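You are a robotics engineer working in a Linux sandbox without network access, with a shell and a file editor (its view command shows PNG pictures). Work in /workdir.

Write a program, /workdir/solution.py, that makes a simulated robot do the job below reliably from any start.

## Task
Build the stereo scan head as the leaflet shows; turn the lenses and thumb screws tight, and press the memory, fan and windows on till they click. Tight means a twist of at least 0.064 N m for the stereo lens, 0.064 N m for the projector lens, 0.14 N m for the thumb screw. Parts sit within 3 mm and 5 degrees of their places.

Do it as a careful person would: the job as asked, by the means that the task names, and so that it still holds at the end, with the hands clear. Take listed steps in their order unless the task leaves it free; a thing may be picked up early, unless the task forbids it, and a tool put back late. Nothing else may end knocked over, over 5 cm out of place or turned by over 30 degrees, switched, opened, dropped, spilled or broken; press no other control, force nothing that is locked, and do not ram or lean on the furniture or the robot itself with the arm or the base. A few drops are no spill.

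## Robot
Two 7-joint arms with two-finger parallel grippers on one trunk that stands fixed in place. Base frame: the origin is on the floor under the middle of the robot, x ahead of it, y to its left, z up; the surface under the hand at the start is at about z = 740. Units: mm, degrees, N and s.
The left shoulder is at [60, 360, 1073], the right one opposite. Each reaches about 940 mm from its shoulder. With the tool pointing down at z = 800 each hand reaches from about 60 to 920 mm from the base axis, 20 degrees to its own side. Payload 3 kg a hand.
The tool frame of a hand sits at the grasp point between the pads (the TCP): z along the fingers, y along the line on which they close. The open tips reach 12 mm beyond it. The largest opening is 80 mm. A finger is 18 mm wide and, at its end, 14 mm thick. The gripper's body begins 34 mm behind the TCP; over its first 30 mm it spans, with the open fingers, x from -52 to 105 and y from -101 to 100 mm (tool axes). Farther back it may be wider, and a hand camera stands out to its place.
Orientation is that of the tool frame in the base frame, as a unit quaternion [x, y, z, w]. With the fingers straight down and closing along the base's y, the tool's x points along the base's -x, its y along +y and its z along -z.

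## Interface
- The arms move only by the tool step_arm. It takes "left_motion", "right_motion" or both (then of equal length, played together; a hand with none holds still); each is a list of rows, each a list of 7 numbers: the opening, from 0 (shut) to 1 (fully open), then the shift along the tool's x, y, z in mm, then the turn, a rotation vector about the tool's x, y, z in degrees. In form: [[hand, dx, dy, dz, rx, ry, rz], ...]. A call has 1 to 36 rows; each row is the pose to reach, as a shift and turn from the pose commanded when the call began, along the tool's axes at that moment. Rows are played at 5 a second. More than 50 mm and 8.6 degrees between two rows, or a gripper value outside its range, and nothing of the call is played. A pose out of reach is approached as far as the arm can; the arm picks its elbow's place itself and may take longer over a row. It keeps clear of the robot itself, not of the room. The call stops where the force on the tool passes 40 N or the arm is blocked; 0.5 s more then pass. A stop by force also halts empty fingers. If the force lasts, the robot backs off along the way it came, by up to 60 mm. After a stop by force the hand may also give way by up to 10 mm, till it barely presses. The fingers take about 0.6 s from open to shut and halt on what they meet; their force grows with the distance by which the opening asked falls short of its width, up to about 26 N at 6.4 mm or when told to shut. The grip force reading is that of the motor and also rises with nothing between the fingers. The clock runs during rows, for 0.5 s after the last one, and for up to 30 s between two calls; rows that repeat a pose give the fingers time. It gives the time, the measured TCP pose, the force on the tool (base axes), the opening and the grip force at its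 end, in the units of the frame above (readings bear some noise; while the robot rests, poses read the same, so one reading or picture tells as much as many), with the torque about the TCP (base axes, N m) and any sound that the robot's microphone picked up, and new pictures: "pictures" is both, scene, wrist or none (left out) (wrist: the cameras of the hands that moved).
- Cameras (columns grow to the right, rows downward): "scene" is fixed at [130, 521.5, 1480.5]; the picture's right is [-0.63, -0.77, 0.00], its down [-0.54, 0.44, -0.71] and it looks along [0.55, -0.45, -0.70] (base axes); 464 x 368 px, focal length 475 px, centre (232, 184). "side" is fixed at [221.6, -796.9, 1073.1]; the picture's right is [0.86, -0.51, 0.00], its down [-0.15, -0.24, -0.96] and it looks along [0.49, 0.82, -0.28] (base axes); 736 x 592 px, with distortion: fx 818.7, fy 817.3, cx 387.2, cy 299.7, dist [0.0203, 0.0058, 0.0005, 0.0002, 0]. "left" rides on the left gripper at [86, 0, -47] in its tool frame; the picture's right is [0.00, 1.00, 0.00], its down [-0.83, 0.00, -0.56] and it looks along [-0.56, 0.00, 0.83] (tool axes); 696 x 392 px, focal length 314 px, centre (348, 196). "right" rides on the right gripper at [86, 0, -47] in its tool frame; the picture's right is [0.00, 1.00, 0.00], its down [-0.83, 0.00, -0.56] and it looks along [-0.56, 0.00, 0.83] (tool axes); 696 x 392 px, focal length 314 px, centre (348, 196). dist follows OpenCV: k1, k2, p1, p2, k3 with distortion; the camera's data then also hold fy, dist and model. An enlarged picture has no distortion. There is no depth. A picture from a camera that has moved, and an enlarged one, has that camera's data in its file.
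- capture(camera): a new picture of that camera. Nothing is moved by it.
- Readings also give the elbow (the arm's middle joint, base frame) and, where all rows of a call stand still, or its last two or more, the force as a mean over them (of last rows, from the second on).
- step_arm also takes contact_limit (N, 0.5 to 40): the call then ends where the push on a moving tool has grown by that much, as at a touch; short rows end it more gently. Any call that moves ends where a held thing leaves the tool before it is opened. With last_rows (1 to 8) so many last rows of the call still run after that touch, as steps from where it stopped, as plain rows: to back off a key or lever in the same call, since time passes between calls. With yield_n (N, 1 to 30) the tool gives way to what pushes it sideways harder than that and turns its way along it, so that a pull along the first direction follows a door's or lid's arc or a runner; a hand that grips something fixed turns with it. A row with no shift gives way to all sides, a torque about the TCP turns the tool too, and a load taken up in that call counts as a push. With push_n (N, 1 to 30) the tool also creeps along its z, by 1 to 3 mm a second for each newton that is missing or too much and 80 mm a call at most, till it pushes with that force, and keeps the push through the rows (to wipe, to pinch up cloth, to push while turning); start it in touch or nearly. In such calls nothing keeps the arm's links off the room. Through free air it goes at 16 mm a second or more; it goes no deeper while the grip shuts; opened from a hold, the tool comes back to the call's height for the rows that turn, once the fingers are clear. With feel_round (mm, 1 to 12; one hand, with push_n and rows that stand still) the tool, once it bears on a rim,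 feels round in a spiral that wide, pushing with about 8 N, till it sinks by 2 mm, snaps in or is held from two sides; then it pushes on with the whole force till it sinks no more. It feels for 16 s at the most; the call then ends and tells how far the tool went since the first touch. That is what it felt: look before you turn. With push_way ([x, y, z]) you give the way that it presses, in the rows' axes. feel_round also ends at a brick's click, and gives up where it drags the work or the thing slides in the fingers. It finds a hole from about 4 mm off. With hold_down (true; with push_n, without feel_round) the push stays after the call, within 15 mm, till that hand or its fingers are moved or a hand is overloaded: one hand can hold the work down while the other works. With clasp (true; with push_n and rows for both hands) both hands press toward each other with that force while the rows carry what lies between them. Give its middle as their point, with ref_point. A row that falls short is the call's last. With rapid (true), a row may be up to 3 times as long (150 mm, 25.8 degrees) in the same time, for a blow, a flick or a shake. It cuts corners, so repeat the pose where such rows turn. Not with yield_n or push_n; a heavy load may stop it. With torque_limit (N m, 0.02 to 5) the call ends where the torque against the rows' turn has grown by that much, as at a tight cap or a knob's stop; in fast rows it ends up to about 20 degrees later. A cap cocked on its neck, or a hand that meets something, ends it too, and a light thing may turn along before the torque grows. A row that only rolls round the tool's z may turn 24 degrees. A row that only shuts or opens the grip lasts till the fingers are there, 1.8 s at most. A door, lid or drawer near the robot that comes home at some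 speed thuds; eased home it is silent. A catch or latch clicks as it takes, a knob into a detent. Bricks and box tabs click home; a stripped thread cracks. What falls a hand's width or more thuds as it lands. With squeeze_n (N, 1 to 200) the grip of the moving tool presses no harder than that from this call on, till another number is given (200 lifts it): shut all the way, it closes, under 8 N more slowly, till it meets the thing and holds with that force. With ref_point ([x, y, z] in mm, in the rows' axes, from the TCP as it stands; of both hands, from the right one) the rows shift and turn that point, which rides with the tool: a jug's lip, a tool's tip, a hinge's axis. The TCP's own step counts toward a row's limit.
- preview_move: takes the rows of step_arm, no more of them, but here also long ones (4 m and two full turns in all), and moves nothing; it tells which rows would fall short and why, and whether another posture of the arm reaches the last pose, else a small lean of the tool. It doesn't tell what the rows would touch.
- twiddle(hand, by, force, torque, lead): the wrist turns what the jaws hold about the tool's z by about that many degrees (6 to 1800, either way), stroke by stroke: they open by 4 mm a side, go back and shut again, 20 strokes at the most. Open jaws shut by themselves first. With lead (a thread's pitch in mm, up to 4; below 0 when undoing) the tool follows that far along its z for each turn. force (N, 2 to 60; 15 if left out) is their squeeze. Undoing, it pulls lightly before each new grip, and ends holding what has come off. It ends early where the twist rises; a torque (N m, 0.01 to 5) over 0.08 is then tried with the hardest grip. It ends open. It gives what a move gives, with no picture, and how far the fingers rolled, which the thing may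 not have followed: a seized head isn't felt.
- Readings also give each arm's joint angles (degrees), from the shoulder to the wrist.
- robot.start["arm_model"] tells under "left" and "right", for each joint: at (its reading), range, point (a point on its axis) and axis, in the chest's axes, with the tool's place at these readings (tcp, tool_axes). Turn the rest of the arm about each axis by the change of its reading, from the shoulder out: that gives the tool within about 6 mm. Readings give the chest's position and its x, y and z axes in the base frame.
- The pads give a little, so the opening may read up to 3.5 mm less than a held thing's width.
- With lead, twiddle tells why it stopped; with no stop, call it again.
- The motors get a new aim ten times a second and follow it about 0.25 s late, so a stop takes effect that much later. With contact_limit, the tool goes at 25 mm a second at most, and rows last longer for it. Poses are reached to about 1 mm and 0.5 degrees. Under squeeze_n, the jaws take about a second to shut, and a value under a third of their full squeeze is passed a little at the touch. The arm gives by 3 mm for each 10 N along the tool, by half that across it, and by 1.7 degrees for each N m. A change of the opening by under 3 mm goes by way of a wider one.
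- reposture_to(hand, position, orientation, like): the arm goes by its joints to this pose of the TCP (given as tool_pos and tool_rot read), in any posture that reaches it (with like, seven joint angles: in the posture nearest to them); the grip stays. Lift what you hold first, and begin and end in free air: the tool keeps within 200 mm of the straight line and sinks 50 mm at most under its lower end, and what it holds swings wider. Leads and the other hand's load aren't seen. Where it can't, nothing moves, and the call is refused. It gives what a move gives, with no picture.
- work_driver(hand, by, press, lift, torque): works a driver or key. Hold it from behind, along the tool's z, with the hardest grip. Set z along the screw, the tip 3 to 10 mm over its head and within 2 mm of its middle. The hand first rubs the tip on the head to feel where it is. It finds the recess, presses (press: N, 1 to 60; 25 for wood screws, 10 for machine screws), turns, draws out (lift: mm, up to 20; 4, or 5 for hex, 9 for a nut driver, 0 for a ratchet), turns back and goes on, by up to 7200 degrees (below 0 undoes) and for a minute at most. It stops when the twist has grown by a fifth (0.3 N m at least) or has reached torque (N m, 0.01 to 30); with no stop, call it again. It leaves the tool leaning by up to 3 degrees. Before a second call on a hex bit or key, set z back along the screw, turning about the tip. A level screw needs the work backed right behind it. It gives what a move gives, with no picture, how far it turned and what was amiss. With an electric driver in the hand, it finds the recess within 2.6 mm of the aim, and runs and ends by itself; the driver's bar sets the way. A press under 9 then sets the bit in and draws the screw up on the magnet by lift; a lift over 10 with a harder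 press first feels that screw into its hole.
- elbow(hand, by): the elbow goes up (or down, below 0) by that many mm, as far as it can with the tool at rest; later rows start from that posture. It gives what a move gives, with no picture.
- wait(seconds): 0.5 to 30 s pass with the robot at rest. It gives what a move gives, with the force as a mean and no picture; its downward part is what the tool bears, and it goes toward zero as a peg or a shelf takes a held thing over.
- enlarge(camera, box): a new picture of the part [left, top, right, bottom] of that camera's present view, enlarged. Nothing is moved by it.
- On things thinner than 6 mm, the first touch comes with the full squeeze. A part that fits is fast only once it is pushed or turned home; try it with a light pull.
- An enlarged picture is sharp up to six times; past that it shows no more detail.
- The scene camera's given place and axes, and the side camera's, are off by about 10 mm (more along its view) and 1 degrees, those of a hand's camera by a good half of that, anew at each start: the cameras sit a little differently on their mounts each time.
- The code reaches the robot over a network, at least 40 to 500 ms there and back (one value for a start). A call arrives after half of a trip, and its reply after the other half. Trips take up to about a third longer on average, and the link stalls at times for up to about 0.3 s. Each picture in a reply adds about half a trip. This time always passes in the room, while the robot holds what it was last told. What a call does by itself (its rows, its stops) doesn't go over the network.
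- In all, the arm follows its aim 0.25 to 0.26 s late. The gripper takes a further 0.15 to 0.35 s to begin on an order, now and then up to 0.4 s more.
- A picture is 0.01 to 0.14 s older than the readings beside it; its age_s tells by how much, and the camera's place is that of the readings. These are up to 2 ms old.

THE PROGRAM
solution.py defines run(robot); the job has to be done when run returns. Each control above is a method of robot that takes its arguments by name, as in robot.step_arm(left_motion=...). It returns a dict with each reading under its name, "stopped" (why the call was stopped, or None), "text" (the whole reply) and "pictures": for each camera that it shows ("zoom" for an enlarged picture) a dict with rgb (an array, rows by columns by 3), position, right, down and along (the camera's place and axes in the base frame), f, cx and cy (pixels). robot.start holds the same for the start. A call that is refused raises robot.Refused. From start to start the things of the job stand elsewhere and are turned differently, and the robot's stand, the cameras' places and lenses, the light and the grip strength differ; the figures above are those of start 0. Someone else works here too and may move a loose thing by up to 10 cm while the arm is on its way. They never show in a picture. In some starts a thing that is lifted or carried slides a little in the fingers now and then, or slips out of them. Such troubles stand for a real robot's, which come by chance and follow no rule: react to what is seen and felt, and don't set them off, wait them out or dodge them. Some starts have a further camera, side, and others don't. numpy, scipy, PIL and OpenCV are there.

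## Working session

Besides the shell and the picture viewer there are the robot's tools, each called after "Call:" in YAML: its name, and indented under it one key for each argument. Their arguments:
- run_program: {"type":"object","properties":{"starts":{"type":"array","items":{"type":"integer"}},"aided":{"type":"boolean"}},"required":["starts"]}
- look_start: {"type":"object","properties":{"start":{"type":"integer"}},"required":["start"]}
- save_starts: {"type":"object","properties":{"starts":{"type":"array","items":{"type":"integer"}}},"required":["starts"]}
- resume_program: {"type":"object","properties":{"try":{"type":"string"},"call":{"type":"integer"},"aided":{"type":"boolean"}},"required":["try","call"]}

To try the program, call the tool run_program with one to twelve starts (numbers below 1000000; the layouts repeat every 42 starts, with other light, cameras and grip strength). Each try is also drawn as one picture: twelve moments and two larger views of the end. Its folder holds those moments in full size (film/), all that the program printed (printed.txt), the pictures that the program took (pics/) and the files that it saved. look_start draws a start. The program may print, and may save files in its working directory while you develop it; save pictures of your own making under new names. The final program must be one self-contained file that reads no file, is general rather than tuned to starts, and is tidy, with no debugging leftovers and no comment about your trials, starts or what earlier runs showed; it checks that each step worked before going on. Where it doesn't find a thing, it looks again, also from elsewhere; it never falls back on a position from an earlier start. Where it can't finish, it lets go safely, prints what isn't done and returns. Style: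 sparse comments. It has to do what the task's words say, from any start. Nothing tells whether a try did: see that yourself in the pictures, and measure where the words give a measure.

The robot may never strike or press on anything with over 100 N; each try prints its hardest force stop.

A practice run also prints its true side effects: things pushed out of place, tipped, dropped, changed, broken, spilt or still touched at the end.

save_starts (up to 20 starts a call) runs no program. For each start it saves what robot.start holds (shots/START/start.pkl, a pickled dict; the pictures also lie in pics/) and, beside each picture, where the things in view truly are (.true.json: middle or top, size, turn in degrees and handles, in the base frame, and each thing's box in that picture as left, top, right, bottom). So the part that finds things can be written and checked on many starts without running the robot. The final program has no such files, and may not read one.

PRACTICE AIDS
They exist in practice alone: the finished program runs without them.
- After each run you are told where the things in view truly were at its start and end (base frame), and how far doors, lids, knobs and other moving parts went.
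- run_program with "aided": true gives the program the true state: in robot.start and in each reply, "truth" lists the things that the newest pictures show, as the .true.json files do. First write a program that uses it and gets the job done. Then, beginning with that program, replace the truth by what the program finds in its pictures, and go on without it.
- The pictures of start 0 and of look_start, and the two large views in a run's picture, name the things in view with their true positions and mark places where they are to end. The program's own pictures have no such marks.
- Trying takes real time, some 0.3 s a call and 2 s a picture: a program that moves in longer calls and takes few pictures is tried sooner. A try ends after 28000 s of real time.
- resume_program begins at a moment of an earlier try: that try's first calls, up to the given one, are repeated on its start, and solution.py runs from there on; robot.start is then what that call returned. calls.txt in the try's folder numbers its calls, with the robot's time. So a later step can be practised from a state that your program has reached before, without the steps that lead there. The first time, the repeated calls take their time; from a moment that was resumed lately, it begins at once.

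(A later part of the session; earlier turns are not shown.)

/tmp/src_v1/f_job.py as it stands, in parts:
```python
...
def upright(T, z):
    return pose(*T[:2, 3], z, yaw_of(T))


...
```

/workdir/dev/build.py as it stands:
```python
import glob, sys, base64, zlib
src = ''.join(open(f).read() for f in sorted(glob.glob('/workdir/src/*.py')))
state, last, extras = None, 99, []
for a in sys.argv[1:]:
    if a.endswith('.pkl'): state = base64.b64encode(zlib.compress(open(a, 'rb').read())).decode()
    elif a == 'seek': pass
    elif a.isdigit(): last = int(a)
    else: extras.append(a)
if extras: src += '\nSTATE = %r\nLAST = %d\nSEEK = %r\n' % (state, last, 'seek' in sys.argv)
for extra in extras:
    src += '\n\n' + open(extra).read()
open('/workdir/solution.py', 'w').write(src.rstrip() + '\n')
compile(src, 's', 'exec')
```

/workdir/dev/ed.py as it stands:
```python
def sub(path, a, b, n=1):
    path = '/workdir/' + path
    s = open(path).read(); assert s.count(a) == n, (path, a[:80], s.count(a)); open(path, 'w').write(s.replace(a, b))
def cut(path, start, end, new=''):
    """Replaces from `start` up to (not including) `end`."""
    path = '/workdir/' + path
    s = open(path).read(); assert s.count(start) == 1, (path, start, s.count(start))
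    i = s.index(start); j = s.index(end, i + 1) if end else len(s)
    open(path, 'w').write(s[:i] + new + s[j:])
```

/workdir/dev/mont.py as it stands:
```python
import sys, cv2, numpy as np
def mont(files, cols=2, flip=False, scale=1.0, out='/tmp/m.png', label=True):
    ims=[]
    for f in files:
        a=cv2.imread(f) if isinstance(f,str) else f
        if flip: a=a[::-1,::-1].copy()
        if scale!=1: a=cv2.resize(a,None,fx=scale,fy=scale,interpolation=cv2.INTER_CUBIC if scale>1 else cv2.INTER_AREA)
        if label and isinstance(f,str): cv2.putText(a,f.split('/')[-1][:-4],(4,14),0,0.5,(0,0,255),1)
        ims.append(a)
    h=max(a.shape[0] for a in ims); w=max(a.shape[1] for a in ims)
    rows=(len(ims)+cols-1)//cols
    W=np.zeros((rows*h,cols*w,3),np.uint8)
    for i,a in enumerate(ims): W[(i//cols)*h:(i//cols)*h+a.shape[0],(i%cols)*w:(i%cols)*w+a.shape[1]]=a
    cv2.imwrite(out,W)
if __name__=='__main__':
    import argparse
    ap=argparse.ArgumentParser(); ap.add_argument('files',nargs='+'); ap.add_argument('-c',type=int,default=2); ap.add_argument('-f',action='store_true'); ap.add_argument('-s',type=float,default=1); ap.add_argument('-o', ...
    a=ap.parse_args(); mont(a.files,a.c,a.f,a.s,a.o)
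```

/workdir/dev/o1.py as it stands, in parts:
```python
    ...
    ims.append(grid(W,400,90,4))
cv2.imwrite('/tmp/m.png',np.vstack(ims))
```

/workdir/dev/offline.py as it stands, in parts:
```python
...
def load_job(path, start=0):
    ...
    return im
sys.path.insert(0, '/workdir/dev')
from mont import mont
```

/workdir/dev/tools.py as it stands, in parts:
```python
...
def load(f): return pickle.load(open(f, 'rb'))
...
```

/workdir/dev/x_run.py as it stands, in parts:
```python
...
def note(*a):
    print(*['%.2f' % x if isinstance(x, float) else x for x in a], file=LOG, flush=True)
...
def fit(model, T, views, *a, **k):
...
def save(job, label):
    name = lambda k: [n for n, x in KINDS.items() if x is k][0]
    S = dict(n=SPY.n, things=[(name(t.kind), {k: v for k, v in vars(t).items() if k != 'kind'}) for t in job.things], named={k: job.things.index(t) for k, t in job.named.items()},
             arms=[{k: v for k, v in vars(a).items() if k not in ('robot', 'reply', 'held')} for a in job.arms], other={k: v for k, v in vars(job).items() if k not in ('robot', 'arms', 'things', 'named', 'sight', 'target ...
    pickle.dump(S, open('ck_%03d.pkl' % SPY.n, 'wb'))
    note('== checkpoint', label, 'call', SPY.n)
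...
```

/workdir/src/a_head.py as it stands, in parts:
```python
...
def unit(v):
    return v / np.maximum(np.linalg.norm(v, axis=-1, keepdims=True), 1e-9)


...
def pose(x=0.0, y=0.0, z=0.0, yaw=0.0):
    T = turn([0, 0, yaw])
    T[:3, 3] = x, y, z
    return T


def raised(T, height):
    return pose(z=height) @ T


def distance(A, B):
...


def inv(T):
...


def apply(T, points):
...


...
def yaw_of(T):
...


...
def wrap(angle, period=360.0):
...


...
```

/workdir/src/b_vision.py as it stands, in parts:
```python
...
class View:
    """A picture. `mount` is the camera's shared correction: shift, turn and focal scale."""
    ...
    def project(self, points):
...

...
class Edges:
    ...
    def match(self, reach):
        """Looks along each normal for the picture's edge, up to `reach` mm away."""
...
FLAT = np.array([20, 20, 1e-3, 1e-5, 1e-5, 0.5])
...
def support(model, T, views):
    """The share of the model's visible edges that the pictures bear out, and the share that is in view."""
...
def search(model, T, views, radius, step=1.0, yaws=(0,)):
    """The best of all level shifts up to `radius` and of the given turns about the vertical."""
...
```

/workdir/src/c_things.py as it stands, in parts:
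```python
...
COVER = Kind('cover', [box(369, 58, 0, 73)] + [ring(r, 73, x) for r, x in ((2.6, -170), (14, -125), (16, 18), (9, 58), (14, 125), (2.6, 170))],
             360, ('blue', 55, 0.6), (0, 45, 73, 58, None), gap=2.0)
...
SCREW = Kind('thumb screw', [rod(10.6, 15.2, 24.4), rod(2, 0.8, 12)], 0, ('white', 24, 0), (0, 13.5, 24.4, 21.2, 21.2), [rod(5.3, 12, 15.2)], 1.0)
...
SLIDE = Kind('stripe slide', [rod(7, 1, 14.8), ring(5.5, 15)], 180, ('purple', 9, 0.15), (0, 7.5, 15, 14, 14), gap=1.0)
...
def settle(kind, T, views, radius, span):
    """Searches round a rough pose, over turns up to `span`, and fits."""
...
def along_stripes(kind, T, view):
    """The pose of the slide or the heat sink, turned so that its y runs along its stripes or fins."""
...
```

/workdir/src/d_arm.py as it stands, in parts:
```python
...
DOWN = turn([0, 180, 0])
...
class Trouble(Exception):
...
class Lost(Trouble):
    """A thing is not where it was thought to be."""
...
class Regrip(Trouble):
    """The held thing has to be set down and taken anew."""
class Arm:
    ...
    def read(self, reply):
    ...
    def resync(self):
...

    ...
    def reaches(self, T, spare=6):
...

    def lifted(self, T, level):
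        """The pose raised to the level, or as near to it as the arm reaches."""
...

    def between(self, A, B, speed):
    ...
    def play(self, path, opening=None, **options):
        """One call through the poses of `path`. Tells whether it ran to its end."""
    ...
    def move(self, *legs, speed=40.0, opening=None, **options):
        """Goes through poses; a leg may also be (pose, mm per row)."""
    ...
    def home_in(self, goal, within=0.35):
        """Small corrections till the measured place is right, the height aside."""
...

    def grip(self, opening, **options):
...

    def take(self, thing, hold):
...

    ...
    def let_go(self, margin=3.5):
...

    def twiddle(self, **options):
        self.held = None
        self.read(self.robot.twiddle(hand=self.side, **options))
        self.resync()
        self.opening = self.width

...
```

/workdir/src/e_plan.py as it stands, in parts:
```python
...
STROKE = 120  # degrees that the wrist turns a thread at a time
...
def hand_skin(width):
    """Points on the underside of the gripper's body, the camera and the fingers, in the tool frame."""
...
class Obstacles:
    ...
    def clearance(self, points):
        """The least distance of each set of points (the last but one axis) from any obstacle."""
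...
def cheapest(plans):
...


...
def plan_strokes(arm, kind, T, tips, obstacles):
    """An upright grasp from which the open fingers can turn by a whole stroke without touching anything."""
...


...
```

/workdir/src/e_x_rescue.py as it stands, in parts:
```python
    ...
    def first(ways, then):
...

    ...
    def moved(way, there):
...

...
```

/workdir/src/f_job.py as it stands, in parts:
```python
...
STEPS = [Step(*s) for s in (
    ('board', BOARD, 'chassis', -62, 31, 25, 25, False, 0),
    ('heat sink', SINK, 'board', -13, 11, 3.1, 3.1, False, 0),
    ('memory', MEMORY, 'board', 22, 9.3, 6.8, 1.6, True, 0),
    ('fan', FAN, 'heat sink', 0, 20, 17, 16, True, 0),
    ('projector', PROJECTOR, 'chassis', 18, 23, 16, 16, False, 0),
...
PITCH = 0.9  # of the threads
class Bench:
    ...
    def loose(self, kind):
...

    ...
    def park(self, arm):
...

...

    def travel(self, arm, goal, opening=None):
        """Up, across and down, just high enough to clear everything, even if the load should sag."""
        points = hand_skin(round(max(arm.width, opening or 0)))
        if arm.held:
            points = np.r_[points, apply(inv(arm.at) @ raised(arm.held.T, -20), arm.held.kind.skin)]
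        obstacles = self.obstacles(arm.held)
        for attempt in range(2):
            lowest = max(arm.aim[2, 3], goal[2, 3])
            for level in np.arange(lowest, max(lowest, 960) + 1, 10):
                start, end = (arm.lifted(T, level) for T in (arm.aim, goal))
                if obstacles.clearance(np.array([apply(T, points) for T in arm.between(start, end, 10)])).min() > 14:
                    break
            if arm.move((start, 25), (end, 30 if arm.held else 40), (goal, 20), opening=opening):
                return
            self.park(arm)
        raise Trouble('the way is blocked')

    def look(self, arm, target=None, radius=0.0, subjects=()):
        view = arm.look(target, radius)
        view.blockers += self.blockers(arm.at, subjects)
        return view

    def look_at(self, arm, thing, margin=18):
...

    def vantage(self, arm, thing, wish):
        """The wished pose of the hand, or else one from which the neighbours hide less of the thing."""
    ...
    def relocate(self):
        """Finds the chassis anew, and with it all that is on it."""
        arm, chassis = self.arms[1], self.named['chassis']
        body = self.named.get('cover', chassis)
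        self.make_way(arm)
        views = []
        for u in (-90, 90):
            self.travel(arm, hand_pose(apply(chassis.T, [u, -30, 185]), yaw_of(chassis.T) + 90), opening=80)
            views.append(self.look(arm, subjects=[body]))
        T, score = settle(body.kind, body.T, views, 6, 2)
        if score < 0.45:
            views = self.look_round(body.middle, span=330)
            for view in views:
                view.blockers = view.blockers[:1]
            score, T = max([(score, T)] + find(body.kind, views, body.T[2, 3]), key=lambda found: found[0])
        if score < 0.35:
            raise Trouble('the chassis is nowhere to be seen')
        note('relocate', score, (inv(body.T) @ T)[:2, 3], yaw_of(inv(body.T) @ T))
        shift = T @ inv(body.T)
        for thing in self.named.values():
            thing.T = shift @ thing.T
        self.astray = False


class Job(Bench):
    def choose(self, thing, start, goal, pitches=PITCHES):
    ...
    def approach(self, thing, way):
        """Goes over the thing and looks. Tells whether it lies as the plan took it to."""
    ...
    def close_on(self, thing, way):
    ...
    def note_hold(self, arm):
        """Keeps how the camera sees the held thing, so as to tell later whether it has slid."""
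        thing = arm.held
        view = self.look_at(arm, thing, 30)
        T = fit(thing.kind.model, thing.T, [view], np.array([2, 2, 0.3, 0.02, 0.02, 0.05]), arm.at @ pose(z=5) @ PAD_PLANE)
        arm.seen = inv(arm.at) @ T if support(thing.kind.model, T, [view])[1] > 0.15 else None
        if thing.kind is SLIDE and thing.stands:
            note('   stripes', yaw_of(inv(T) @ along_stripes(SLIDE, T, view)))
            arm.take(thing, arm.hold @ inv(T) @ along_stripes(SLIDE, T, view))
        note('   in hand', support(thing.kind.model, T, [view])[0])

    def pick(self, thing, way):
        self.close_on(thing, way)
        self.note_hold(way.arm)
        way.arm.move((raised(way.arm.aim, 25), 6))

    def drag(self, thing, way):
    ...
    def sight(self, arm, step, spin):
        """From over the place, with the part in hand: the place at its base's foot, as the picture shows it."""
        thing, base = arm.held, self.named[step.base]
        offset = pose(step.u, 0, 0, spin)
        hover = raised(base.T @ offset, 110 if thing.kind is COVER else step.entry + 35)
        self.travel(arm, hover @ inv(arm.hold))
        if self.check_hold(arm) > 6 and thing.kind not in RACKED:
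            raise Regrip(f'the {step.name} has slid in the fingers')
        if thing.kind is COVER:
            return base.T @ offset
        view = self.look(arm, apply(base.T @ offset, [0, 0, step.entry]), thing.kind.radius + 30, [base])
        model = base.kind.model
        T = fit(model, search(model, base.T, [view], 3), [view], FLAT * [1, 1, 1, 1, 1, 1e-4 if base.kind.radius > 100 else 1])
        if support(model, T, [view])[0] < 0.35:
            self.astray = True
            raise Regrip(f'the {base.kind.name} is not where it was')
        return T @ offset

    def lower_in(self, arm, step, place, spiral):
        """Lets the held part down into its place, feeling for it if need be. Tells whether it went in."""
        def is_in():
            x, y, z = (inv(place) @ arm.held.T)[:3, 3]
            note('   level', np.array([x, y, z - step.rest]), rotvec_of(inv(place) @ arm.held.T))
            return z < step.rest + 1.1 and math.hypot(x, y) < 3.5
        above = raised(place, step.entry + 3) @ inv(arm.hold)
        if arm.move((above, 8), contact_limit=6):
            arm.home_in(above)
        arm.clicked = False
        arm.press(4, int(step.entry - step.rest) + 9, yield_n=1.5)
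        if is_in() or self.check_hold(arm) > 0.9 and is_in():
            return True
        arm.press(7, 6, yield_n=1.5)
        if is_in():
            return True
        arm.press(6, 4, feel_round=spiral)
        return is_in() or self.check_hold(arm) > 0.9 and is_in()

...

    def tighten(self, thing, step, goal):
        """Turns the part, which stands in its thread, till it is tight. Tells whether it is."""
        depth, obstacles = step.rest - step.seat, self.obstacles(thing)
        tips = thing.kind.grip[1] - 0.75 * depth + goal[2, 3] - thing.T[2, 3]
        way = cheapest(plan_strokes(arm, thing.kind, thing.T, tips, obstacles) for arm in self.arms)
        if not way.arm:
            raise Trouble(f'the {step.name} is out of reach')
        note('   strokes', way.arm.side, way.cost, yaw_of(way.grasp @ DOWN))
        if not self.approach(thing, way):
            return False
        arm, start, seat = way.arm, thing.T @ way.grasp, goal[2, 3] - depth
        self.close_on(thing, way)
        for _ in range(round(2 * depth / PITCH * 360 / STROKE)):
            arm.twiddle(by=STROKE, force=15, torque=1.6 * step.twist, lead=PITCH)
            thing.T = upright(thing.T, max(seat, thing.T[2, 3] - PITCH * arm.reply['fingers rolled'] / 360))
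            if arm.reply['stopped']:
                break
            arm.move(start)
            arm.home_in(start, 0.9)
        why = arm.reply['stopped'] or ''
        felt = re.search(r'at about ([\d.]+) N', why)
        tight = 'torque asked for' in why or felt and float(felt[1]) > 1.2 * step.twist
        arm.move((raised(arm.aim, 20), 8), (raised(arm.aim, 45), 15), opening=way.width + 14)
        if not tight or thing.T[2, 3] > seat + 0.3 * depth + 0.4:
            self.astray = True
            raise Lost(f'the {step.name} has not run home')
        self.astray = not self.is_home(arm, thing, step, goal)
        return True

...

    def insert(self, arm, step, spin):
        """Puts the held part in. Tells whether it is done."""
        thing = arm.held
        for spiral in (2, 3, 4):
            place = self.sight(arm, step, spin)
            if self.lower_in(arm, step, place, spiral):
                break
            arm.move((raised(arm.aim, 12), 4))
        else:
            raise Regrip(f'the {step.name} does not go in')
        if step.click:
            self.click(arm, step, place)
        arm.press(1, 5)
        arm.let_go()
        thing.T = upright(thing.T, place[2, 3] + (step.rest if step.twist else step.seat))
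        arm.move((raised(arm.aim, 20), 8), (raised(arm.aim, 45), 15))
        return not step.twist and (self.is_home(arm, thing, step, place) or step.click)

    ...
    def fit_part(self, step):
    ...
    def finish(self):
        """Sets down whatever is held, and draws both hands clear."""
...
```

```bash
cd /workdir; cat > dev/sights.py <<'E'
import re,sys,glob,collections,numpy as np
S=collections.defaultdict(list); SL=[]
for pat in sys.argv[1:]:
  for f in sorted(glob.glob(f'/workdir/runs/{pat}_start*/log.txt')):
    L=open(f).read().split('\n'); cur=None; st=None
    for i,l in enumerate(L):
        m=re.match(r'(.+) / .+ (final|handover|relay) ',l)
        if m: cur=m[1]; st=None
        if "'contact_limit': 6" in l and 'fit #' in L[i-1]:
            m=re.search(r"\['(\w+)'\] moved.*support (\S+) (\S+)",L[i-1]); S[cur].append(float(m[2]))
        if l.startswith('   stripes'): st=float(l.split()[1])
        if cur=='slide' and l.startswith('   left ['): SL.append((st, float(l.split()[-2])))
for k,v in S.items(): print(k, len(v), np.sort(v)[:5], np.median(v))
print(sorted(SL, key=lambda x: x[0] or 0))
E
python3 dev/sights.py 029 031; grep -n -A22 "^def along_stripes" src/*.py | cut -d- -f3-
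```

```text
board 28 [0.38 0.39 0.4  0.4  0.4 ] 0.805
heat sink 20 [0.76 0.8  0.82 0.82 0.83] 0.85
memory 20 [0.68 0.79 0.8  0.8  0.81] 0.84
fan 20 [0.79 0.81 0.81 0.86 0.87] 0.9
projector 20 [0.64 0.72 0.73 0.74 0.76] 0.825
left camera 21 [0.59 0.63 0.65 0.68 0.68] 0.73
right camera 19 [0.56 0.62 0.64 0.71 0.73] 0.75
slide 27 [0.78 0.79 0.81 0.81 0.81] 0.85
projector lens 19 [0.8  0.8  0.83 0.84 0.84] 0.86
left lens 19 [0.82 0.83 0.85 0.86 0.86] 0.88
right lens 18 [0.84 0.84 0.85 0.85 0.86] 0.87
cartridge 20 [0.58 0.72 0.77 0.78 0.78] 0.805
texture camera 18 [0.61 0.69 0.7  0.74 0.74] 0.79
left screw 17 [0.52 0.71 0.73 0.73 0.75] 0.78
right screw 15 [0.71 0.76 0.82 0.83 0.84] 0.88
left red window 11 [0.77 0.78 0.79 0.85 0.85] 0.85
white window 11 [0.72 0.74 0.78 0.79 0.8 ] 0.83
green window 11 [0.79 0.81 0.81 0.82 0.83] 0.84
right red window 11 [0.75 0.83 0.84 0.84 0.85] 0.85
[(-36.29, 36.62), (-4.83, 5.01), (-3.96, 4.0), (-2.8, 1.94), (-1.32, 1.36), (-0.76, 0.32), (-0.33, 0.56), (-0.18, 0.08), (-0.15, 0.24), (-0.14, 0.16), (0.81, 0.59), (0.84, 0.8), (1.03, 0.46), (1.13, 0.87), (1.31, 1.01), (1.38, 1.97), (1.38, 1.66), (1.48, 1.57), (1.86, 1.74), (2.05, 0.95), (2.17, 1.96), (2.44, 1.33), (3.01, 3.51), (3.31, 4.47), (3.67, 4.75), (5.36, 5.87), (10.15, 3.17)]
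src/c_things.py:181:def along_stripes(kind, T, view):
    """The pose of the slide or the heat sink, turned so that its y runs along its stripes or fins."""
    if kind not in (SLIDE, SINK):
        return T
    axis = np.linspace(-0.65, 0.65, 81) * kind.radius
    grid = np.stack(np.meshgrid(axis, axis, [kind.height]), -1)[:, :, 0]
    dy, dx = np.gradient(sample(view.tone, view.project(apply(T, grid)))[..., 0])
    across = np.angle(((dx + 1j * dy) ** 2)[np.hypot(grid[..., 0], grid[..., 1]) < axis[-1]].sum(), deg=True) / 2
    return T @ pose(yaw=across if kind is SLIDE else 90 * round(across / 90))
```

```bash
cd /workdir; cat dev/offline.py | head -30; cat > /tmp/sl.py <<'E'
import sys; sys.path.insert(0,'/workdir/dev')
from offline import *
ims=[]
for n in (186,190,201,203,210,224,226,230):
    pic,mount,bl,fits=pickle.load(open(f'/workdir/runs/031_start47/v{n}.pkl','rb'))
    v=View(pic,mount,bl); T=fits[-1][2]
    axis=np.linspace(-1.2,1.2,200)*SLIDE.radius
    grid=np.stack(np.meshgrid(axis,axis,[SLIDE.height]),-1)[:,:,0]
    uv=v.project(apply(T,grid)).astype(np.float32)
    im=cv2.remap(pic['rgb'][:,:,::-1].copy(),uv[...,0],uv[...,1],cv2.INTER_LINEAR)
    cv2.circle(im,(100,100),int(100*.65/1.2),(0,255,0),1)
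    cv2.putText(im,'%d %.1f'%(n,yaw_of(inv(T)@along_stripes(SLIDE,T,v))),(3,15),0,.5,(0,255,255))
    raw=cv2.resize(pic['rgb'][:,152:544,::-1],(200,200))
    ims.append(np.vstack([im,raw]))
cv2.imwrite('/tmp/m.png',np.hstack(ims))
E
python3 /tmp/sl.py
```

```text
import glob, json, pickle, types, sys
exec(''.join(open(f).read() for f in sorted(glob.glob('/workdir/src/*.py'))))
np.set_printoptions(precision=2, suppress=True, linewidth=200)
note = print
KINDS = {n: x for n, x in list(globals().items()) if isinstance(x, Kind)}
def load_job(path, start=0):
    S = pickle.load(open(path, 'rb'))
    job = Job(types.SimpleNamespace(start=pickle.load(open('/workdir/shots/%d/start.pkl' % start, 'rb'))))
    for n, d in S['things']:
        t = Thing(KINDS[n], d['T']); vars(t).update(d); job.things.append(t)
    job.named = {k: job.things[i] for k, i in S['named'].items()}
    for a, d in zip(job.arms, S['arms']): vars(a).update(d)
    vars(job).update(S['other'])
    return job
def load_view(path):
    picture, mount, blockers, fits = pickle.load(open(path, 'rb'))
    v = View(picture, mount, blockers); v.fits = fits
    return v
def draw(v, items, scale=1):
    im = cv2.resize(v.rgb.astype(np.uint8)[:, :, ::-1], None, fx=scale, fy=scale, interpolation=cv2.INTER_CUBIC)
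    for model, T in items:
        for p in Edges(model, T, v).uv:
            cv2.circle(im, tuple(int(x) for x in np.round(((p + 0.5) * scale - 0.5) * 16)), 14, (255, 0, 255), -1, cv2.LINE_AA, 4)
    return im
sys.path.insert(0, '/workdir/dev')
from mont import mont
```

View /tmp/m.png

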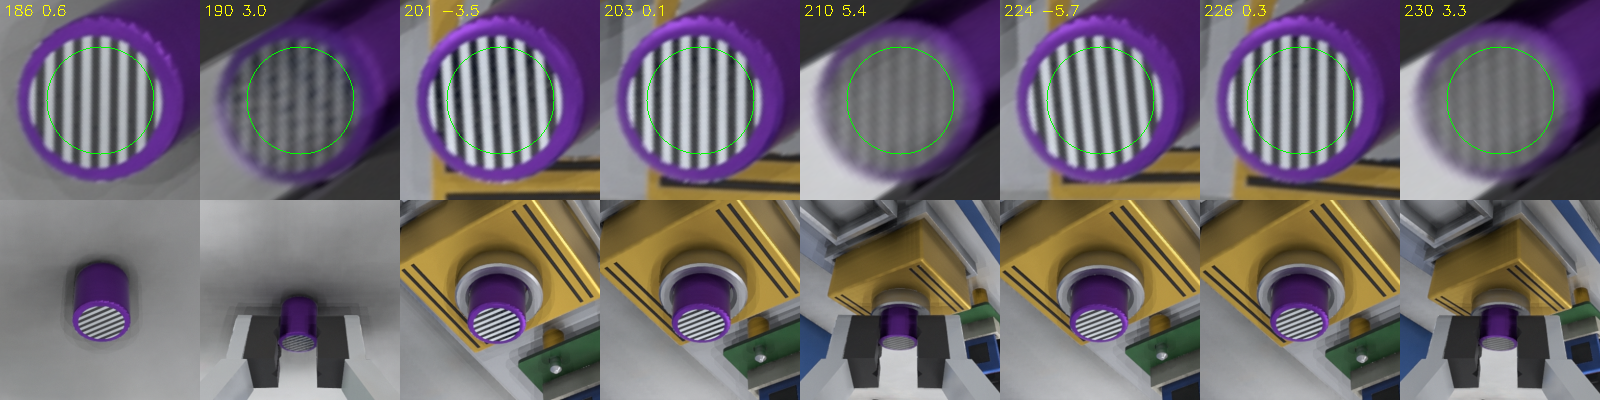

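```bash
cd /workdir; cp -r src old/src_v5; grep -n -A16 "^def support" src/b_vision.py; grep -n -A18 "^def search" src/b_vision.py; grep -n -A12 "^def settle(" src/*.py | cut -d- -f3-; cat dev/ed.py; cat src/g_run.py
```

```text
252:def support(model, T, views):
253-    """The share of the model's visible edges that the pictures bear out, and the share that is in view."""
254-    good = seen = every = 0
255-    for v in views:
256-        m = Edges(model, T, v).match(0.9)
257-        miss = m.linearise(T)[0]
258-        good += (m.weight * np.exp(-(miss / np.maximum(0.6, 1.0 / m.scale)) ** 2)).sum()
259-        seen, every = seen + len(miss), every + m.all
260-    return good / max(seen, 1), seen / max(every, 1)
261-
262-
263-def contrast(model, T, views, shifts, step, count=130):
264-    """For each of the shifts, `step` apart, how much the pictures change across the model's edges."""
265-    total, used = np.zeros(len(shifts)), 1e-6
266-    for v in views:
267-        e = Edges(model, T, v)
268-        if len(e.uv):
277:def search(model, T, views, radius, step=1.0, yaws=(0,)):
278-    """The best of all level shifts up to `radius` and of the given turns about the vertical."""
279-    plane, axis = pose(*T[:3, 3], yaw_of(T)), np.arange(-radius, radius + step / 2, step)
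280-    shifts = patch(axis, axis, [0]) @ plane[:3, :3].T
281-    turned = [plane @ pose(yaw=yaw) @ inv(plane) @ T for yaw in yaws]
282-    scores = np.array([contrast(model, A, views, shifts, step) for A in turned])
283-    i, k = np.unravel_index(scores.argmax(), scores.shape)
284-    return pose(*shifts[k]) @ turned[i]
285-
286-
287-def adjust(model, T, views, reaches, alone=None):
288-    """Refines the views' camera mount together with the pose of a thing on the table.
289-
290-    `alone` gives the poses at which each view by itself shows the thing, while the mount is still far off."""
291-    mount, prior = views[0].mount, 1 / np.square([8, 8, 10, 0.02, 0.02, 0.02, 0.01, 30, 30, 0.05])
292-    for reach in reaches:
293-        terms = []
294-        for view, A in zip(views, alone or [T] * len(views)):
295-            m = Edges(model, A, view).match(reach)
src/c_things.py:136:def settle(kind, T, views, radius, span):
    """Searches round a rough pose, over turns up to `span`, and fits."""
    views = [v for v in views if v.shows(apply(T, kind.skin)).mean() > (0.25 if kind.radius < 70 else 0.05)]
    if not views:
        return T, 0.0
    stride = math.degrees(2.5 / kind.radius)
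    span = 0 if kind.round else min(span, kind.period / 2)
    T = search(kind.model, T, views, radius, 2.0 if radius > 5 else 1.0, np.arange(-(span // stride), span // stride + 1) * stride)
    T = fit(kind.model, T, views)
    return T, support(kind.model, T, views)[0]


def find(kind, views, floor, allowed=lambda T: True, span=50):
def sub(path, a, b, n=1):
    path = '/workdir/' + path
    s = open(path).read(); assert s.count(a) == n, (path, a[:80], s.count(a)); open(path, 'w').write(s.replace(a, b))
def cut(path, start, end, new=''):
    """Replaces from `start` up to (not including) `end`."""
    path = '/workdir/' + path
    s = open(path).read(); assert s.count(start) == 1, (path, start, s.count(start))
    i = s.index(start); j = s.index(end, i + 1) if end else len(s)
    open(path, 'w').write(s[:i] + new + s[j:])


def run(robot):
    job = Job(robot)
    try:
        job.survey()
        for step in STEPS:
            job.fit_part(step)
    except (Trouble, robot.Refused) as reason:
        print(f'Stopped, because {reason}. Not done:', ', '.join(step.name for step in STEPS if step.name not in job.named))
    job.finish()
```

```bash
cd /workdir; python3 - <<'E'
import sys; sys.path.insert(0,'dev')
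from ed import sub, cut
J='src/f_job.py'
cut(J,'    def travel(self','    def look(self','''    def ways_across(self, arm, goal):
        """Paths to over the goal, the lowest first. A load is rather taken round a thing than high over it."""
        lowest = max(arm.aim[2, 3], goal[2, 3])
        for level in np.arange(lowest, max(lowest, 960) + 1, 10):
            start, end = (arm.lifted(T, level) for T in (arm.aim, goal))
            yield start, end
            if arm.held and distance(start, end) > 100:
                line, aside = arm.between(start, end, 10), np.cross(unit((end - start)[:3, 3]), [0, 0, 1])
                detours = (pose(*by * aside) @ line[int(t * len(line))] for by in (40, -40, 80, -80) for t in (0.5, 0.75))
                yield from ((start, via, end) for via in detours if via[0, 3] > 560 and arm.reaches(via))
        yield start, end

    def travel(self, arm, goal, opening=None):
        """Up, across and down, just high enough to clear everything, even if the load should sag."""
        points = hand_skin(round(max(arm.width, opening or 0)))
        if arm.held:
            points = np.r_[points, apply(inv(arm.at) @ raised(arm.held.T, -20), arm.held.kind.skin)]
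        obstacles = self.obstacles(arm.held)
        for attempt in range(2):
            for path in self.ways_across(arm, goal):
                swept = [apply(T, points) for A, B in zip(path, path[1:]) for T in arm.between(A, B, 10)]
                if obstacles.clearance(np.array(swept)).min() > 14:
                    break
            if arm.move((path[0], 25), *path[1:], (goal, 20), speed=22 if arm.held else 40, opening=opening):
                return
            self.park(arm)
        raise Trouble('the way is blocked')

''')
sub(J,'''        shift = T @ inv(body.T)
        for thing in self.named.values():
            thing.T = shift @ thing.T
        self.astray = False
''','''        self.shift_build(T @ inv(body.T))
        self.astray = False

    def shift_build(self, shift):
        for thing in self.named.values():
            thing.T = shift @ thing.T
''')
cut(J,"        if thing.kind is SLIDE and thing.stands:\n            note('   stripes'","        note('   in hand'")
sub(J,'''        way.arm.move((raised(way.arm.aim, 25), 6))
''','''        way.arm.move((raised(way.arm.aim, 25), 5), contact_limit=10)
        if way.arm.reply['stopped']:
            raise Lost(f'the {thing.kind.name} is stuck')
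''')
cut(J,"        model = base.kind.model\n","    def lower_in",'''        model = base.kind.model
        T = fit(model, search(model, base.T, [view], 3), [view], FLAT * [1, 1, 1, 1, 1, 1e-4 if base.kind.radius > 100 else 1])
        score = support(model, T, [view])[0]
        if score < 0.55 or self.astray:
            T, score = max((T, score + 0.05), settle(base.kind, base.T, [view], 10, 3), key=lambda found: found[1])
            note('   wide sight', score, (inv(base.T) @ T)[:2, 3], yaw_of(inv(base.T) @ T))
        if score < 0.42:
            self.astray = True
            raise Regrip(f'the {base.kind.name} is not where it was')
        if distance(T, base.T) > 3:
            self.astray = True
            self.shift_build(T @ inv(base.T))
        return T @ offset

''')
sub(J,'''        arm.press(7, 6, yield_n=1.5)
        if is_in():
            return True
        arm.press(6, 4, feel_round=spiral)
''','''        arm.press(5, 18, rock=min(2.5, 90 / arm.held.kind.radius), yield_n=1.5)
        if is_in():
            return True
        self.astray = True
        arm.press(6, 4, feel_round=spiral)
''')
cut(J,"    def tighten(self","    def insert(self",'''    def run_down(self, arm, start, step):
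        """Turns the part in the fingers, stroke by stroke, till its twist has risen at the thread's end. Tells whether it has."""
        due, rolled, width = (step.rest - step.seat) / PITCH * 360, 0, arm.width
        for _ in range(round(2 * due / STROKE) + 4):
            # A weak grip may slip on the head before it reaches the higher torque.
            risen = arm.twiddle(STROKE, 250 * step.twist, 0.2 if rolled < due + 600 else 0.16, PITCH) > 1.1 * step.twist
            rolled += arm.reply['fingers rolled']
            if arm.width < width / 2:
                raise Lost(f'the {step.name} is not in its thread')
            if arm.width < width + 4:
                arm.let_go(5)
            if risen and rolled < 0.6 * due:
                arm.move(start @ pose(yaw=STROKE))
                arm.twiddle(-STROKE, 250 * step.twist, 0.3, -PITCH)
                rolled, risen = rolled - STROKE, False
            arm.move(start)
            arm.home_in(start, 0.9)
            if risen:
                return True
        return False

    def tighten(self, thing, step, goal):
        """Turns the part, which stands in its thread, till it is tight. Tells whether it is."""
        depth, obstacles = step.rest - step.seat, self.obstacles(thing)
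        tips = thing.kind.grip[1] - 0.75 * depth + goal[2, 3] - thing.T[2, 3]
        way = cheapest(plan_strokes(arm, thing.kind, thing.T, tips, obstacles) for arm in self.arms)
        if not way.arm:
            raise Trouble(f'the {step.name} is out of reach')
        note('   strokes', way.arm.side, way.cost, yaw_of(way.grasp @ DOWN))
        if not self.approach(thing, way):
            return False
        arm, start = way.arm, thing.T @ way.grasp
        self.close_on(thing, way)
        tight = self.run_down(arm, start, step)
        if tight and thing.kind is SCREW:
            arm.play([start] * 5 + arm.between(start, start @ pose(yaw=STROKE), 10), 0)
            arm.let_go(5)
        arm.move((raised(arm.aim, 20), 8), (raised(arm.aim, 45), 15))
        if not tight:
            raise Trouble(f'the {step.name} does not get tight')
        thing.T = upright(thing.T, goal[2, 3] - depth)
        self.astray |= not self.is_home(arm, thing, step, goal)
        return True

    def is_home(self, arm, thing, step, place):
        """Looks whether the part, let go, sits in its place."""
        view = self.look_at(arm, thing)
        if support(thing.kind.model, thing.T, [view])[1] < 0.15:
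            self.travel(arm, self.vantage(arm, thing, arm.aim))
            view = self.look_at(arm, thing)
        thing.T = along_stripes(thing.kind, fit(thing.kind.model, thing.T, [view]), view)
        off = 0 if not thing.kind.period else abs(wrap(yaw_of(inv(place) @ thing.T), thing.kind.period))
        note('   left', (inv(place) @ thing.T)[:2, 3], off, support(thing.kind.model, thing.T, [view])[0])
        return support(thing.kind.model, thing.T, [view])[0] > 0.45 and distance(place, thing.T) < 3 and off < (2.5 if thing.kind is SLIDE else 4.5)

''')
A='src/d_arm.py'
cut(A,"    def twiddle(self","    def look(self",'''    def twiddle(self, by, force, torque, lead):
        """Turns what is between the fingers. Tells the twist at which that has stopped, if it has."""
        self.held = None
        self.read(self.robot.twiddle(hand=self.side, by=by, force=force, torque=torque, lead=lead))
        self.resync()
        self.opening = self.width
        why = self.reply['stopped'] or ''
        felt = re.search(r'at about ([\\d.]+) N m', why)
        return torque if 'torque asked for' in why else float(felt[1]) if felt else 0.0

    def press(self, force, rows=8, rock=0.0, **options):
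        """Pushes straight down, rocking by so many degrees about the vertical."""
        way, here = [float(x) for x in -self.aim[2, :3]], pose(*self.aim[:3, 3])
        turns = rock * np.sin(2 * np.pi * np.minimum(np.arange(1, rows + 1) / 16, 1))
        return self.play([here @ pose(yaw=a) @ inv(here) @ self.aim for a in turns], push_n=force, push_way=way, **options)

''')
E
cat > dev/e_ins.py <<'E'
def experiment(job):
    rng = np.random.default_rng(int(abs(SPY._r.start['left_tool_pos'][0]) * 10))
    def insert(arm, step, spin):
        for trial in range(TRIALS.get(step.name, 0)):
            place = job.sight(arm, step, spin)
            a = rng.uniform(0, 6.28); r = rng.uniform(0.6, 1.5); dy = rng.uniform(-1.3, 1.3)
            note('TRIAL', step.name, r * math.cos(a), r * math.sin(a), dy)
            ok = job.lower_in(arm, step, place @ pose(r * math.cos(a), r * math.sin(a), 0, dy), 2)
            note('OUTCOME', ok)
            arm.move((raised(arm.aim, 16), 4))
        return Job.insert(job, arm, step, spin)
    job.insert = insert
    TRIALS = {'board': 10, 'left camera': 5, 'left screw': 5}
    for name in ('board', 'left camera', 'right camera', 'left lens', 'cover', 'left screw', 'right screw'):
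        step, = [s for s in STEPS if s.name == name]
        job.fit_part(step); save(job, step.name)
    job.finish()
E
python3 dev/build.py dev/x_run.py dev/e_ins.py; cat > /tmp/t.py <<'E'
import sys,time; sys.path.insert(0,'/workdir/dev')
from offline import *
import glob
for s in (43,45,46,47):
    cks=[l.split()[-1] for l in open(f'/workdir/runs/031_start{s}/log.txt') if l.startswith('== checkpoint')]
    names=[l[14:].split(' call')[0] for l in open(f'/workdir/runs/031_start{s}/log.txt') if l.startswith('== checkpoint')]
    for ck,name in zip(cks,names):
        if name in ('seek','route'): continue
        job=load_job(f'/workdir/runs/031_start{s}/ck_{int(ck):03d}.pkl',s-42)
        step=next((t for t in STEPS if t.name not in job.named),None)
        if not step or not job.loose(step.kind): continue
        goal=job.named[step.base].T@pose(step.u,0,step.rest)
        thing=min(job.loose(step.kind),key=lambda t:distance(t.T,goal))
        way=job.choose(thing,thing.T,goal)
        if not way.arm: continue
        arm=way.arm; arm.at=arm.aim=raised(thing.T@way.grasp,25); arm.width=way.width; arm.take(thing,inv(way.grasp))
        hover=raised(way.goal,(110 if thing.kind is COVER else step.entry+35)-step.rest)@way.grasp
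        out=[]
        arm.move=lambda *legs,**k: out.append(legs) or True
        t0=time.time(); job.travel(arm,hover); dt=time.time()-t0
        legs=out[0]
        w=job.ways_across; job.ways_across=lambda a,g:(p for p in w(a,g) if len(p)==2); job.travel(arm,hover)
        print(s,step.name,'foot %.0f'%((legs[0][0]@arm.hold)[2,3]-740),'straight %.0f'%((out[1][0][0]@arm.hold)[2,3]-740),len(legs),'%.1fs'%dt,end=' | ')
    print()
E
python3 /tmp/t.py
```

```text
43 board foot 66 straight 126 4 0.1s | 43 heat sink foot 71 straight 71 3 0.0s | 43 memory foot 109 straight 109 3 0.6s | 43 fan foot 83 straight 93 4 0.0s | 43 projector foot 68 straight 118 4 0.6s | 43 left camera foot 98 straight 98 3 0.9s | 43 right camera foot 68 straight 118 4 0.2s | 43 slide foot 81 straight 121 4 0.1s | 43 projector lens foot 90 straight 90 3 0.0s | 43 left lens foot 104 straight 124 4 0.4s | 43 right lens foot 114 straight 124 4 0.3s | 43 cartridge foot 111 straight 121 4 0.9s | 43 texture camera foot 98 straight 118 4 0.7s | 43 cover foot 120 straight 120 3 0.1s | 43 left screw foot 124 straight 124 3 0.0s | 43 right screw foot 124 straight 124 3 0.0s | 
45 board foot 66 straight 126 4 0.0s | 45 heat sink foot 71 straight 71 3 0.0s | 45 memory foot 89 straight 89 3 0.3s | 45 fan foot 83 straight 83 3 0.0s | 45 projector foot 68 straight 118 4 0.6s | 45 left camera foot 88 straight 98 4 0.7s | 45 right camera foot 58 straight 118 4 0.1s | 
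46 board foot 66 straight 116 4 0.1s | 46 heat sink foot 71 straight 71 3 0.0s | 46 memory foot 89 straight 89 3 0.3s | 46 fan foot 83 straight 83 3 0.0s | 46 projector foot 98 straight 118 4 0.9s | 46 left camera foot 98 straight 98 3 0.7s | 46 right camera foot 68 straight 118 4 0.3s | 46 slide foot 81 straight 121 4 0.1s | 46 projector lens foot 90 straight 90 3 0.0s | 46 left lens foot 94 straight 104 4 0.3s | 46 right lens foot 84 straight 124 4 0.0s | 46 cartridge foot 111 straight 121 4 0.8s | 46 texture camera foot 98 straight 118 4 0.5s | 46 left screw foot 124 straight 124 3 0.0s | 46 right screw foot 124 straight 124 3 0.0s | 46 left red window foot 124 straight 144 4 0.0s | 46 white window foot 124 straight 134 4 0.1s | 46 green window foot 134 straight 144 4 0.2s | 46 right red window foot 134 straight 144 4 0.3s | 
47 board foot 66 straight 126 4 0.1s | 47 heat sink foot 71 straight 71 3 0.0s | 47 memory foot 89 straight 89 3 0.3s | 47 fan foot 83 straight 83 3 0.0s | 47 projector foot 68 straight 68 3 0.3s | 47 left camera foot 88 straight 98 4 0.9s | 47 right camera foot 68 straight 78 4 0.3s | 47 slide foot 81 straight 81 3 0.0s | 47 projector lens foot 110 straight 120 4 0.3s | 47 left lens foot 84 straight 94 4 0.2s | 47 right lens foot 84 straight 124 4 0.0s | 47 cartridge foot 111 straight 121 4 0.7s | 47 texture camera foot 108 straight 118 4 0.7s | 47 cover foot 120 straight 120 3 0.1s | 47 left screw foot 124 straight 124 3 0.0s | 
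```

Call:
run_program:
  starts: [43,49,51,46]

```text
start 43: the program ran to its end; ended at 1357 s after 510 calls; force stops 1, the hardest at 43 N; side effects: sc chassis on the floor; sc board on the floor; sc camera0 on the floor; sc camera1 on the floor; sc lens0 on the floor; sc cover on the floor; picture: runs/035_start43/film.png
truly, at the start (base frame, mm): scanner chassis middle [694.0, 23.0, 782.0], turned -87.0 degrees; processor board middle [650.0, 307.0, 746.0], turned -90.0 degrees; copper heat sink middle [571.0, 206.0, 750.0], turned -76.0 degrees; camera module middle [580.0, -262.0, 756.0], turned -110.0 degrees; camera module middle [545.0, -342.0, 756.0], turned -82.0 degrees; pattern projector middle [649.0, -435.0, 755.0], turned -109.0 degrees; stripe slide middle [731.0, -370.0, 748.0], turned -107.0 degrees; texture camera middle [663.0, -286.0, 768.0], turned -64.0 degrees; drying cartridge middle [776.0, -395.0, 755.0], turned -58.0 degrees; scanner cover middle [826.0, 38.0, 776.0], turned -87.0 degrees; cooling fan middle [566.0, 277.0, 746.0], turned -120.0 degrees; memory module middle [831.0, 278.0, 770.0], turned -100.0 degrees; stereo lens middle [732.0, -241.0, 757.0], turned -96.0 degrees; stereo lens middle [784.0, -334.0, 757.0], turned -61.0 degrees; projector lens middle [605.0, -182.0, 757.0], turned -51.0 degrees; thumb screw middle [844.0, 353.0, 758.0], turned -100.0 degrees
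truly, at the end (base frame, mm): scanner chassis middle [328.0, 236.0, 24.0], turned -103.0 degrees; processor board middle [502.0, 204.0, 6.0], turned -71.0 degrees; copper heat sink middle [572.0, 206.0, 750.0], turned -76.0 degrees; camera module middle [391.0, 221.0, 20.0], turned -15.0 degrees; camera module middle [78.0, 382.0, 15.0], turned 15.0 degrees; pattern projector middle [649.0, -435.0, 755.0], turned -109.0 degrees; stripe slide middle [731.0, -370.0, 748.0], turned -107.0 degrees; texture camera middle [663.0, -286.0, 768.0], turned -64.0 degrees; drying cartridge middle [776.0, -395.0, 755.0], turned -58.0 degrees; scanner cover middle [388.0, 159.0, 36.0], turned -98.0 degrees; cooling fan middle [566.0, 277.0, 746.0], turned -120.0 degrees; memory module middle [831.0, 278.0, 770.0], turned -100.0 degrees; stereo lens middle [399.0, 249.0, 20.0], turned -15.0 degrees; stereo lens middle [784.0, -334.0, 757.0], turned -61.0 degrees; projector lens middle [600.0, -189.0, 757.0], turned -58.0 degrees; thumb screw middle [600.0, -139.0, 753.0], turned -175.0 degrees
6 Trouble('the chassis is nowhere to be seen')

start 49: the program ran to its end; ended at 2145 s after 816 calls; force stops 0; side effects: none; picture: runs/035_start49/film.png
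truly, at the start (base frame, mm): scanner chassis middle [668.0, -10.0, 782.0], turned -80.0 degrees; processor board middle [724.0, 240.0, 746.0], turned -92.0 degrees; copper heat sink middle [520.0, 247.0, 750.0], turned -96.0 degrees; camera module middle [557.0, -244.0, 756.0], turned -64.0 degrees; camera module middle [570.0, -310.0, 756.0], turned -56.0 degrees; pattern projector middle [619.0, -425.0, 755.0], turned -55.0 degrees; stripe slide middle [769.0, -293.0, 748.0], turned -56.0 degrees; texture camera middle [725.0, -315.0, 768.0], turned -97.0 degrees; drying cartridge middle [709.0, -430.0, 755.0], turned -102.0 degrees; scanner cover middle [812.0, -57.0, 776.0], turned -84.0 degrees; cooling fan middle [597.0, 234.0, 746.0], turned -102.0 degrees; memory module middle [861.0, 171.0, 770.0], turned -86.0 degrees; stereo lens middle [650.0, -243.0, 757.0], turned -103.0 degrees; stereo lens middle [647.0, -298.0, 757.0], turned -63.0 degrees; projector lens middle [729.0, -249.0, 757.0], turned -84.0 degrees; thumb screw middle [856.0, 246.0, 758.0], turned -86.0 degrees
truly, at the end (base frame, mm): scanner chassis middle [663.0, -11.0, 782.0], turned -79.0 degrees; processor board middle [651.0, 50.0, 771.0], turned -79.0 degrees; copper heat sink middle [520.0, 247.0, 750.0], turned -96.0 degrees; camera module middle [639.0, 112.0, 772.0], turned -79.0 degrees; camera module middle [688.0, -133.0, 772.0], turned -79.0 degrees; pattern projector middle [619.0, -425.0, 755.0], turned -55.0 degrees; stripe slide middle [769.0, -293.0, 748.0], turned -56.0 degrees; texture camera middle [725.0, -315.0, 768.0], turned -97.0 degrees; drying cartridge middle [709.0, -430.0, 755.0], turned -102.0 degrees; scanner cover middle [663.0, -11.0, 792.0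], turned -79.0 degrees; cooling fan middle [597.0, 234.0, 746.0], turned -102.0 degrees; memory module middle [861.0, 171.0, 770.0], turned -86.0 degrees; stereo lens middle [639.0, 112.0, 801.0], turned 24.0 degrees; stereo lens middle [647.0, -298.0, 757.0], turned -63.0 degrees; projector lens middle [729.0, -249.0, 757.0], turned -84.0 degrees; thumb screw middle [630.0, 155.0, 829.0], turned 70.0 degrees

start 51: the program ran to its end; ended at 1562 s after 574 calls; force stops 0; side effects: none; picture: runs/035_start51/film.png
truly, at the start (base frame, mm): scanner chassis middle [702.0, 18.0, 782.0], turned -86.0 degrees; processor board middle [667.0, 292.0, 746.0], turned -98.0 degrees; copper heat sink middle [565.0, 162.0, 750.0], turned -98.0 degrees; camera module middle [545.0, -190.0, 756.0], turned -127.0 degrees; camera module middle [574.0, -278.0, 756.0], turned -83.0 degrees; pattern projector middle [608.0, -421.0, 755.0], turned -68.0 degrees; stripe slide middle [532.0, -393.0, 748.0], turned -125.0 degrees; texture camera middle [820.0, -291.0, 768.0], turned -65.0 degrees; drying cartridge middle [708.0, -344.0, 755.0], turned -106.0 degrees; scanner cover middle [814.0, -18.0, 776.0], turned -89.0 degrees; cooling fan middle [518.0, 230.0, 746.0], turned -94.0 degrees; memory module middle [880.0, 268.0, 770.0], turned -111.0 degrees; stereo lens middle [585.0, -109.0, 757.0], turned -104.0 degrees; stereo lens middle [649.0, -238.0, 757.0], turned -89.0 degrees; projector lens middle [720.0, -246.0, 757.0], turned -103.0 degrees; thumb screw middle [907.0, 339.0, 758.0], turned -111.0 degrees
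truly, at the end (base frame, mm): scanner chassis middle [697.0, 18.0, 782.0], turned -85.0 degrees; processor board middle [692.0, 80.0, 771.0], turned -85.0 degrees; copper heat sink middle [565.0, 162.0, 750.0], turned -98.0 degrees; camera module middle [686.0, 142.0, 772.0], turned -85.0 degrees; camera module middle [709.0, -106.0, 772.0], turned -85.0 degrees; pattern projector middle [608.0, -421.0, 755.0], turned -68.0 degrees; stripe slide middle [532.0, -393.0, 748.0], turned -125.0 degrees; texture camera middle [820.0, -291.0, 768.0], turned -65.0 degrees; drying cartridge middle [708.0, -344.0, 755.0], turned -106.0 degrees; scanner cover middle [698.0, 18.0, 792.0], turned -85.0 degrees; cooling fan middle [518.0, 230.0, 746.0], turned -94.0 degrees; memory module middle [880.0, 268.0, 770.0], turned -111.0 degrees; stereo lens middle [686.0, 142.0, 801.0], turned -83.0 degrees; stereo lens middle [649.0, -238.0, 757.0], turned -89.0 degrees; projector lens middle [720.0, -246.0, 757.0], turned -103.0 degrees; thumb screw middle [682.0, 188.0, 829.0], turned 149.0 degrees

start 46: the program ran to its end; ended at 2320 s after 757 calls; force stops 0; side effects: none; picture: runs/035_start46/film.png
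truly, at the start (base frame, mm): scanner chassis middle [649.0, 16.0, 782.0], turned -89.0 degrees; processor board middle [729.0, 226.0, 746.0], turned -93.0 degrees; copper heat sink middle [551.0, 164.0, 750.0], turned -115.0 degrees; camera module middle [535.0, -213.0, 756.0], turned -121.0 degrees; camera module middle [675.0, -300.0, 756.0], turned -100.0 degrees; pattern projector middle [592.0, -410.0, 755.0], turned -60.0 degrees; stripe slide middle [655.0, -391.0, 748.0], turned -71.0 degrees; texture camera middle [608.0, -215.0, 768.0], turned -57.0 degrees; drying cartridge middle [778.0, -311.0, 755.0], turned -118.0 degrees; scanner cover middle [844.0, 8.0, 776.0], turned -83.0 degrees; cooling fan middle [523.0, 247.0, 746.0], turned -100.0 degrees; memory module middle [818.0, 268.0, 770.0], turned -127.0 degrees; stereo lens middle [564.0, -154.0, 757.0], turned -63.0 degrees; stereo lens middle [728.0, -243.0, 757.0], turned -68.0 degrees; projector lens middle [729.0, -137.0, 757.0], turned -73.0 degrees; thumb screw middle [864.0, 329.0, 758.0], turned -127.0 degrees
truly, at the end (base frame, mm): scanner chassis middle [637.0, 16.0, 782.0], turned -91.0 degrees; processor board middle [639.0, 78.0, 771.0], turned -91.0 degrees; copper heat sink middle [551.0, 164.0, 750.0], turned -115.0 degrees; camera module middle [640.0, 141.0, 772.0], turned -91.0 degrees; camera module middle [635.0, -110.0, 772.0], turned -91.0 degrees; pattern projector middle [592.0, -410.0, 755.0], turned -60.0 degrees; stripe slide middle [655.0, -391.0, 748.0], turned -71.0 degrees; texture camera middle [608.0, -215.0, 768.0], turned -57.0 degrees; drying cartridge middle [778.0, -311.0, 755.0], turned -118.0 degrees; scanner cover middle [637.0, 16.0, 792.0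], turned -91.0 degrees; cooling fan middle [523.0, 247.0, 746.0], turned -100.0 degrees; memory module middle [819.0, 269.0, 770.0], turned -127.0 degrees; stereo lens middle [640.0, 141.0, 801.0], turned -18.0 degrees; stereo lens middle [728.0, -243.0, 757.0], turned -68.0 degrees; projector lens middle [729.0, -137.0, 757.0], turned -73.0 degrees; thumb screw middle [634.0, -154.0, 829.0], turned 142.0 degrees
```

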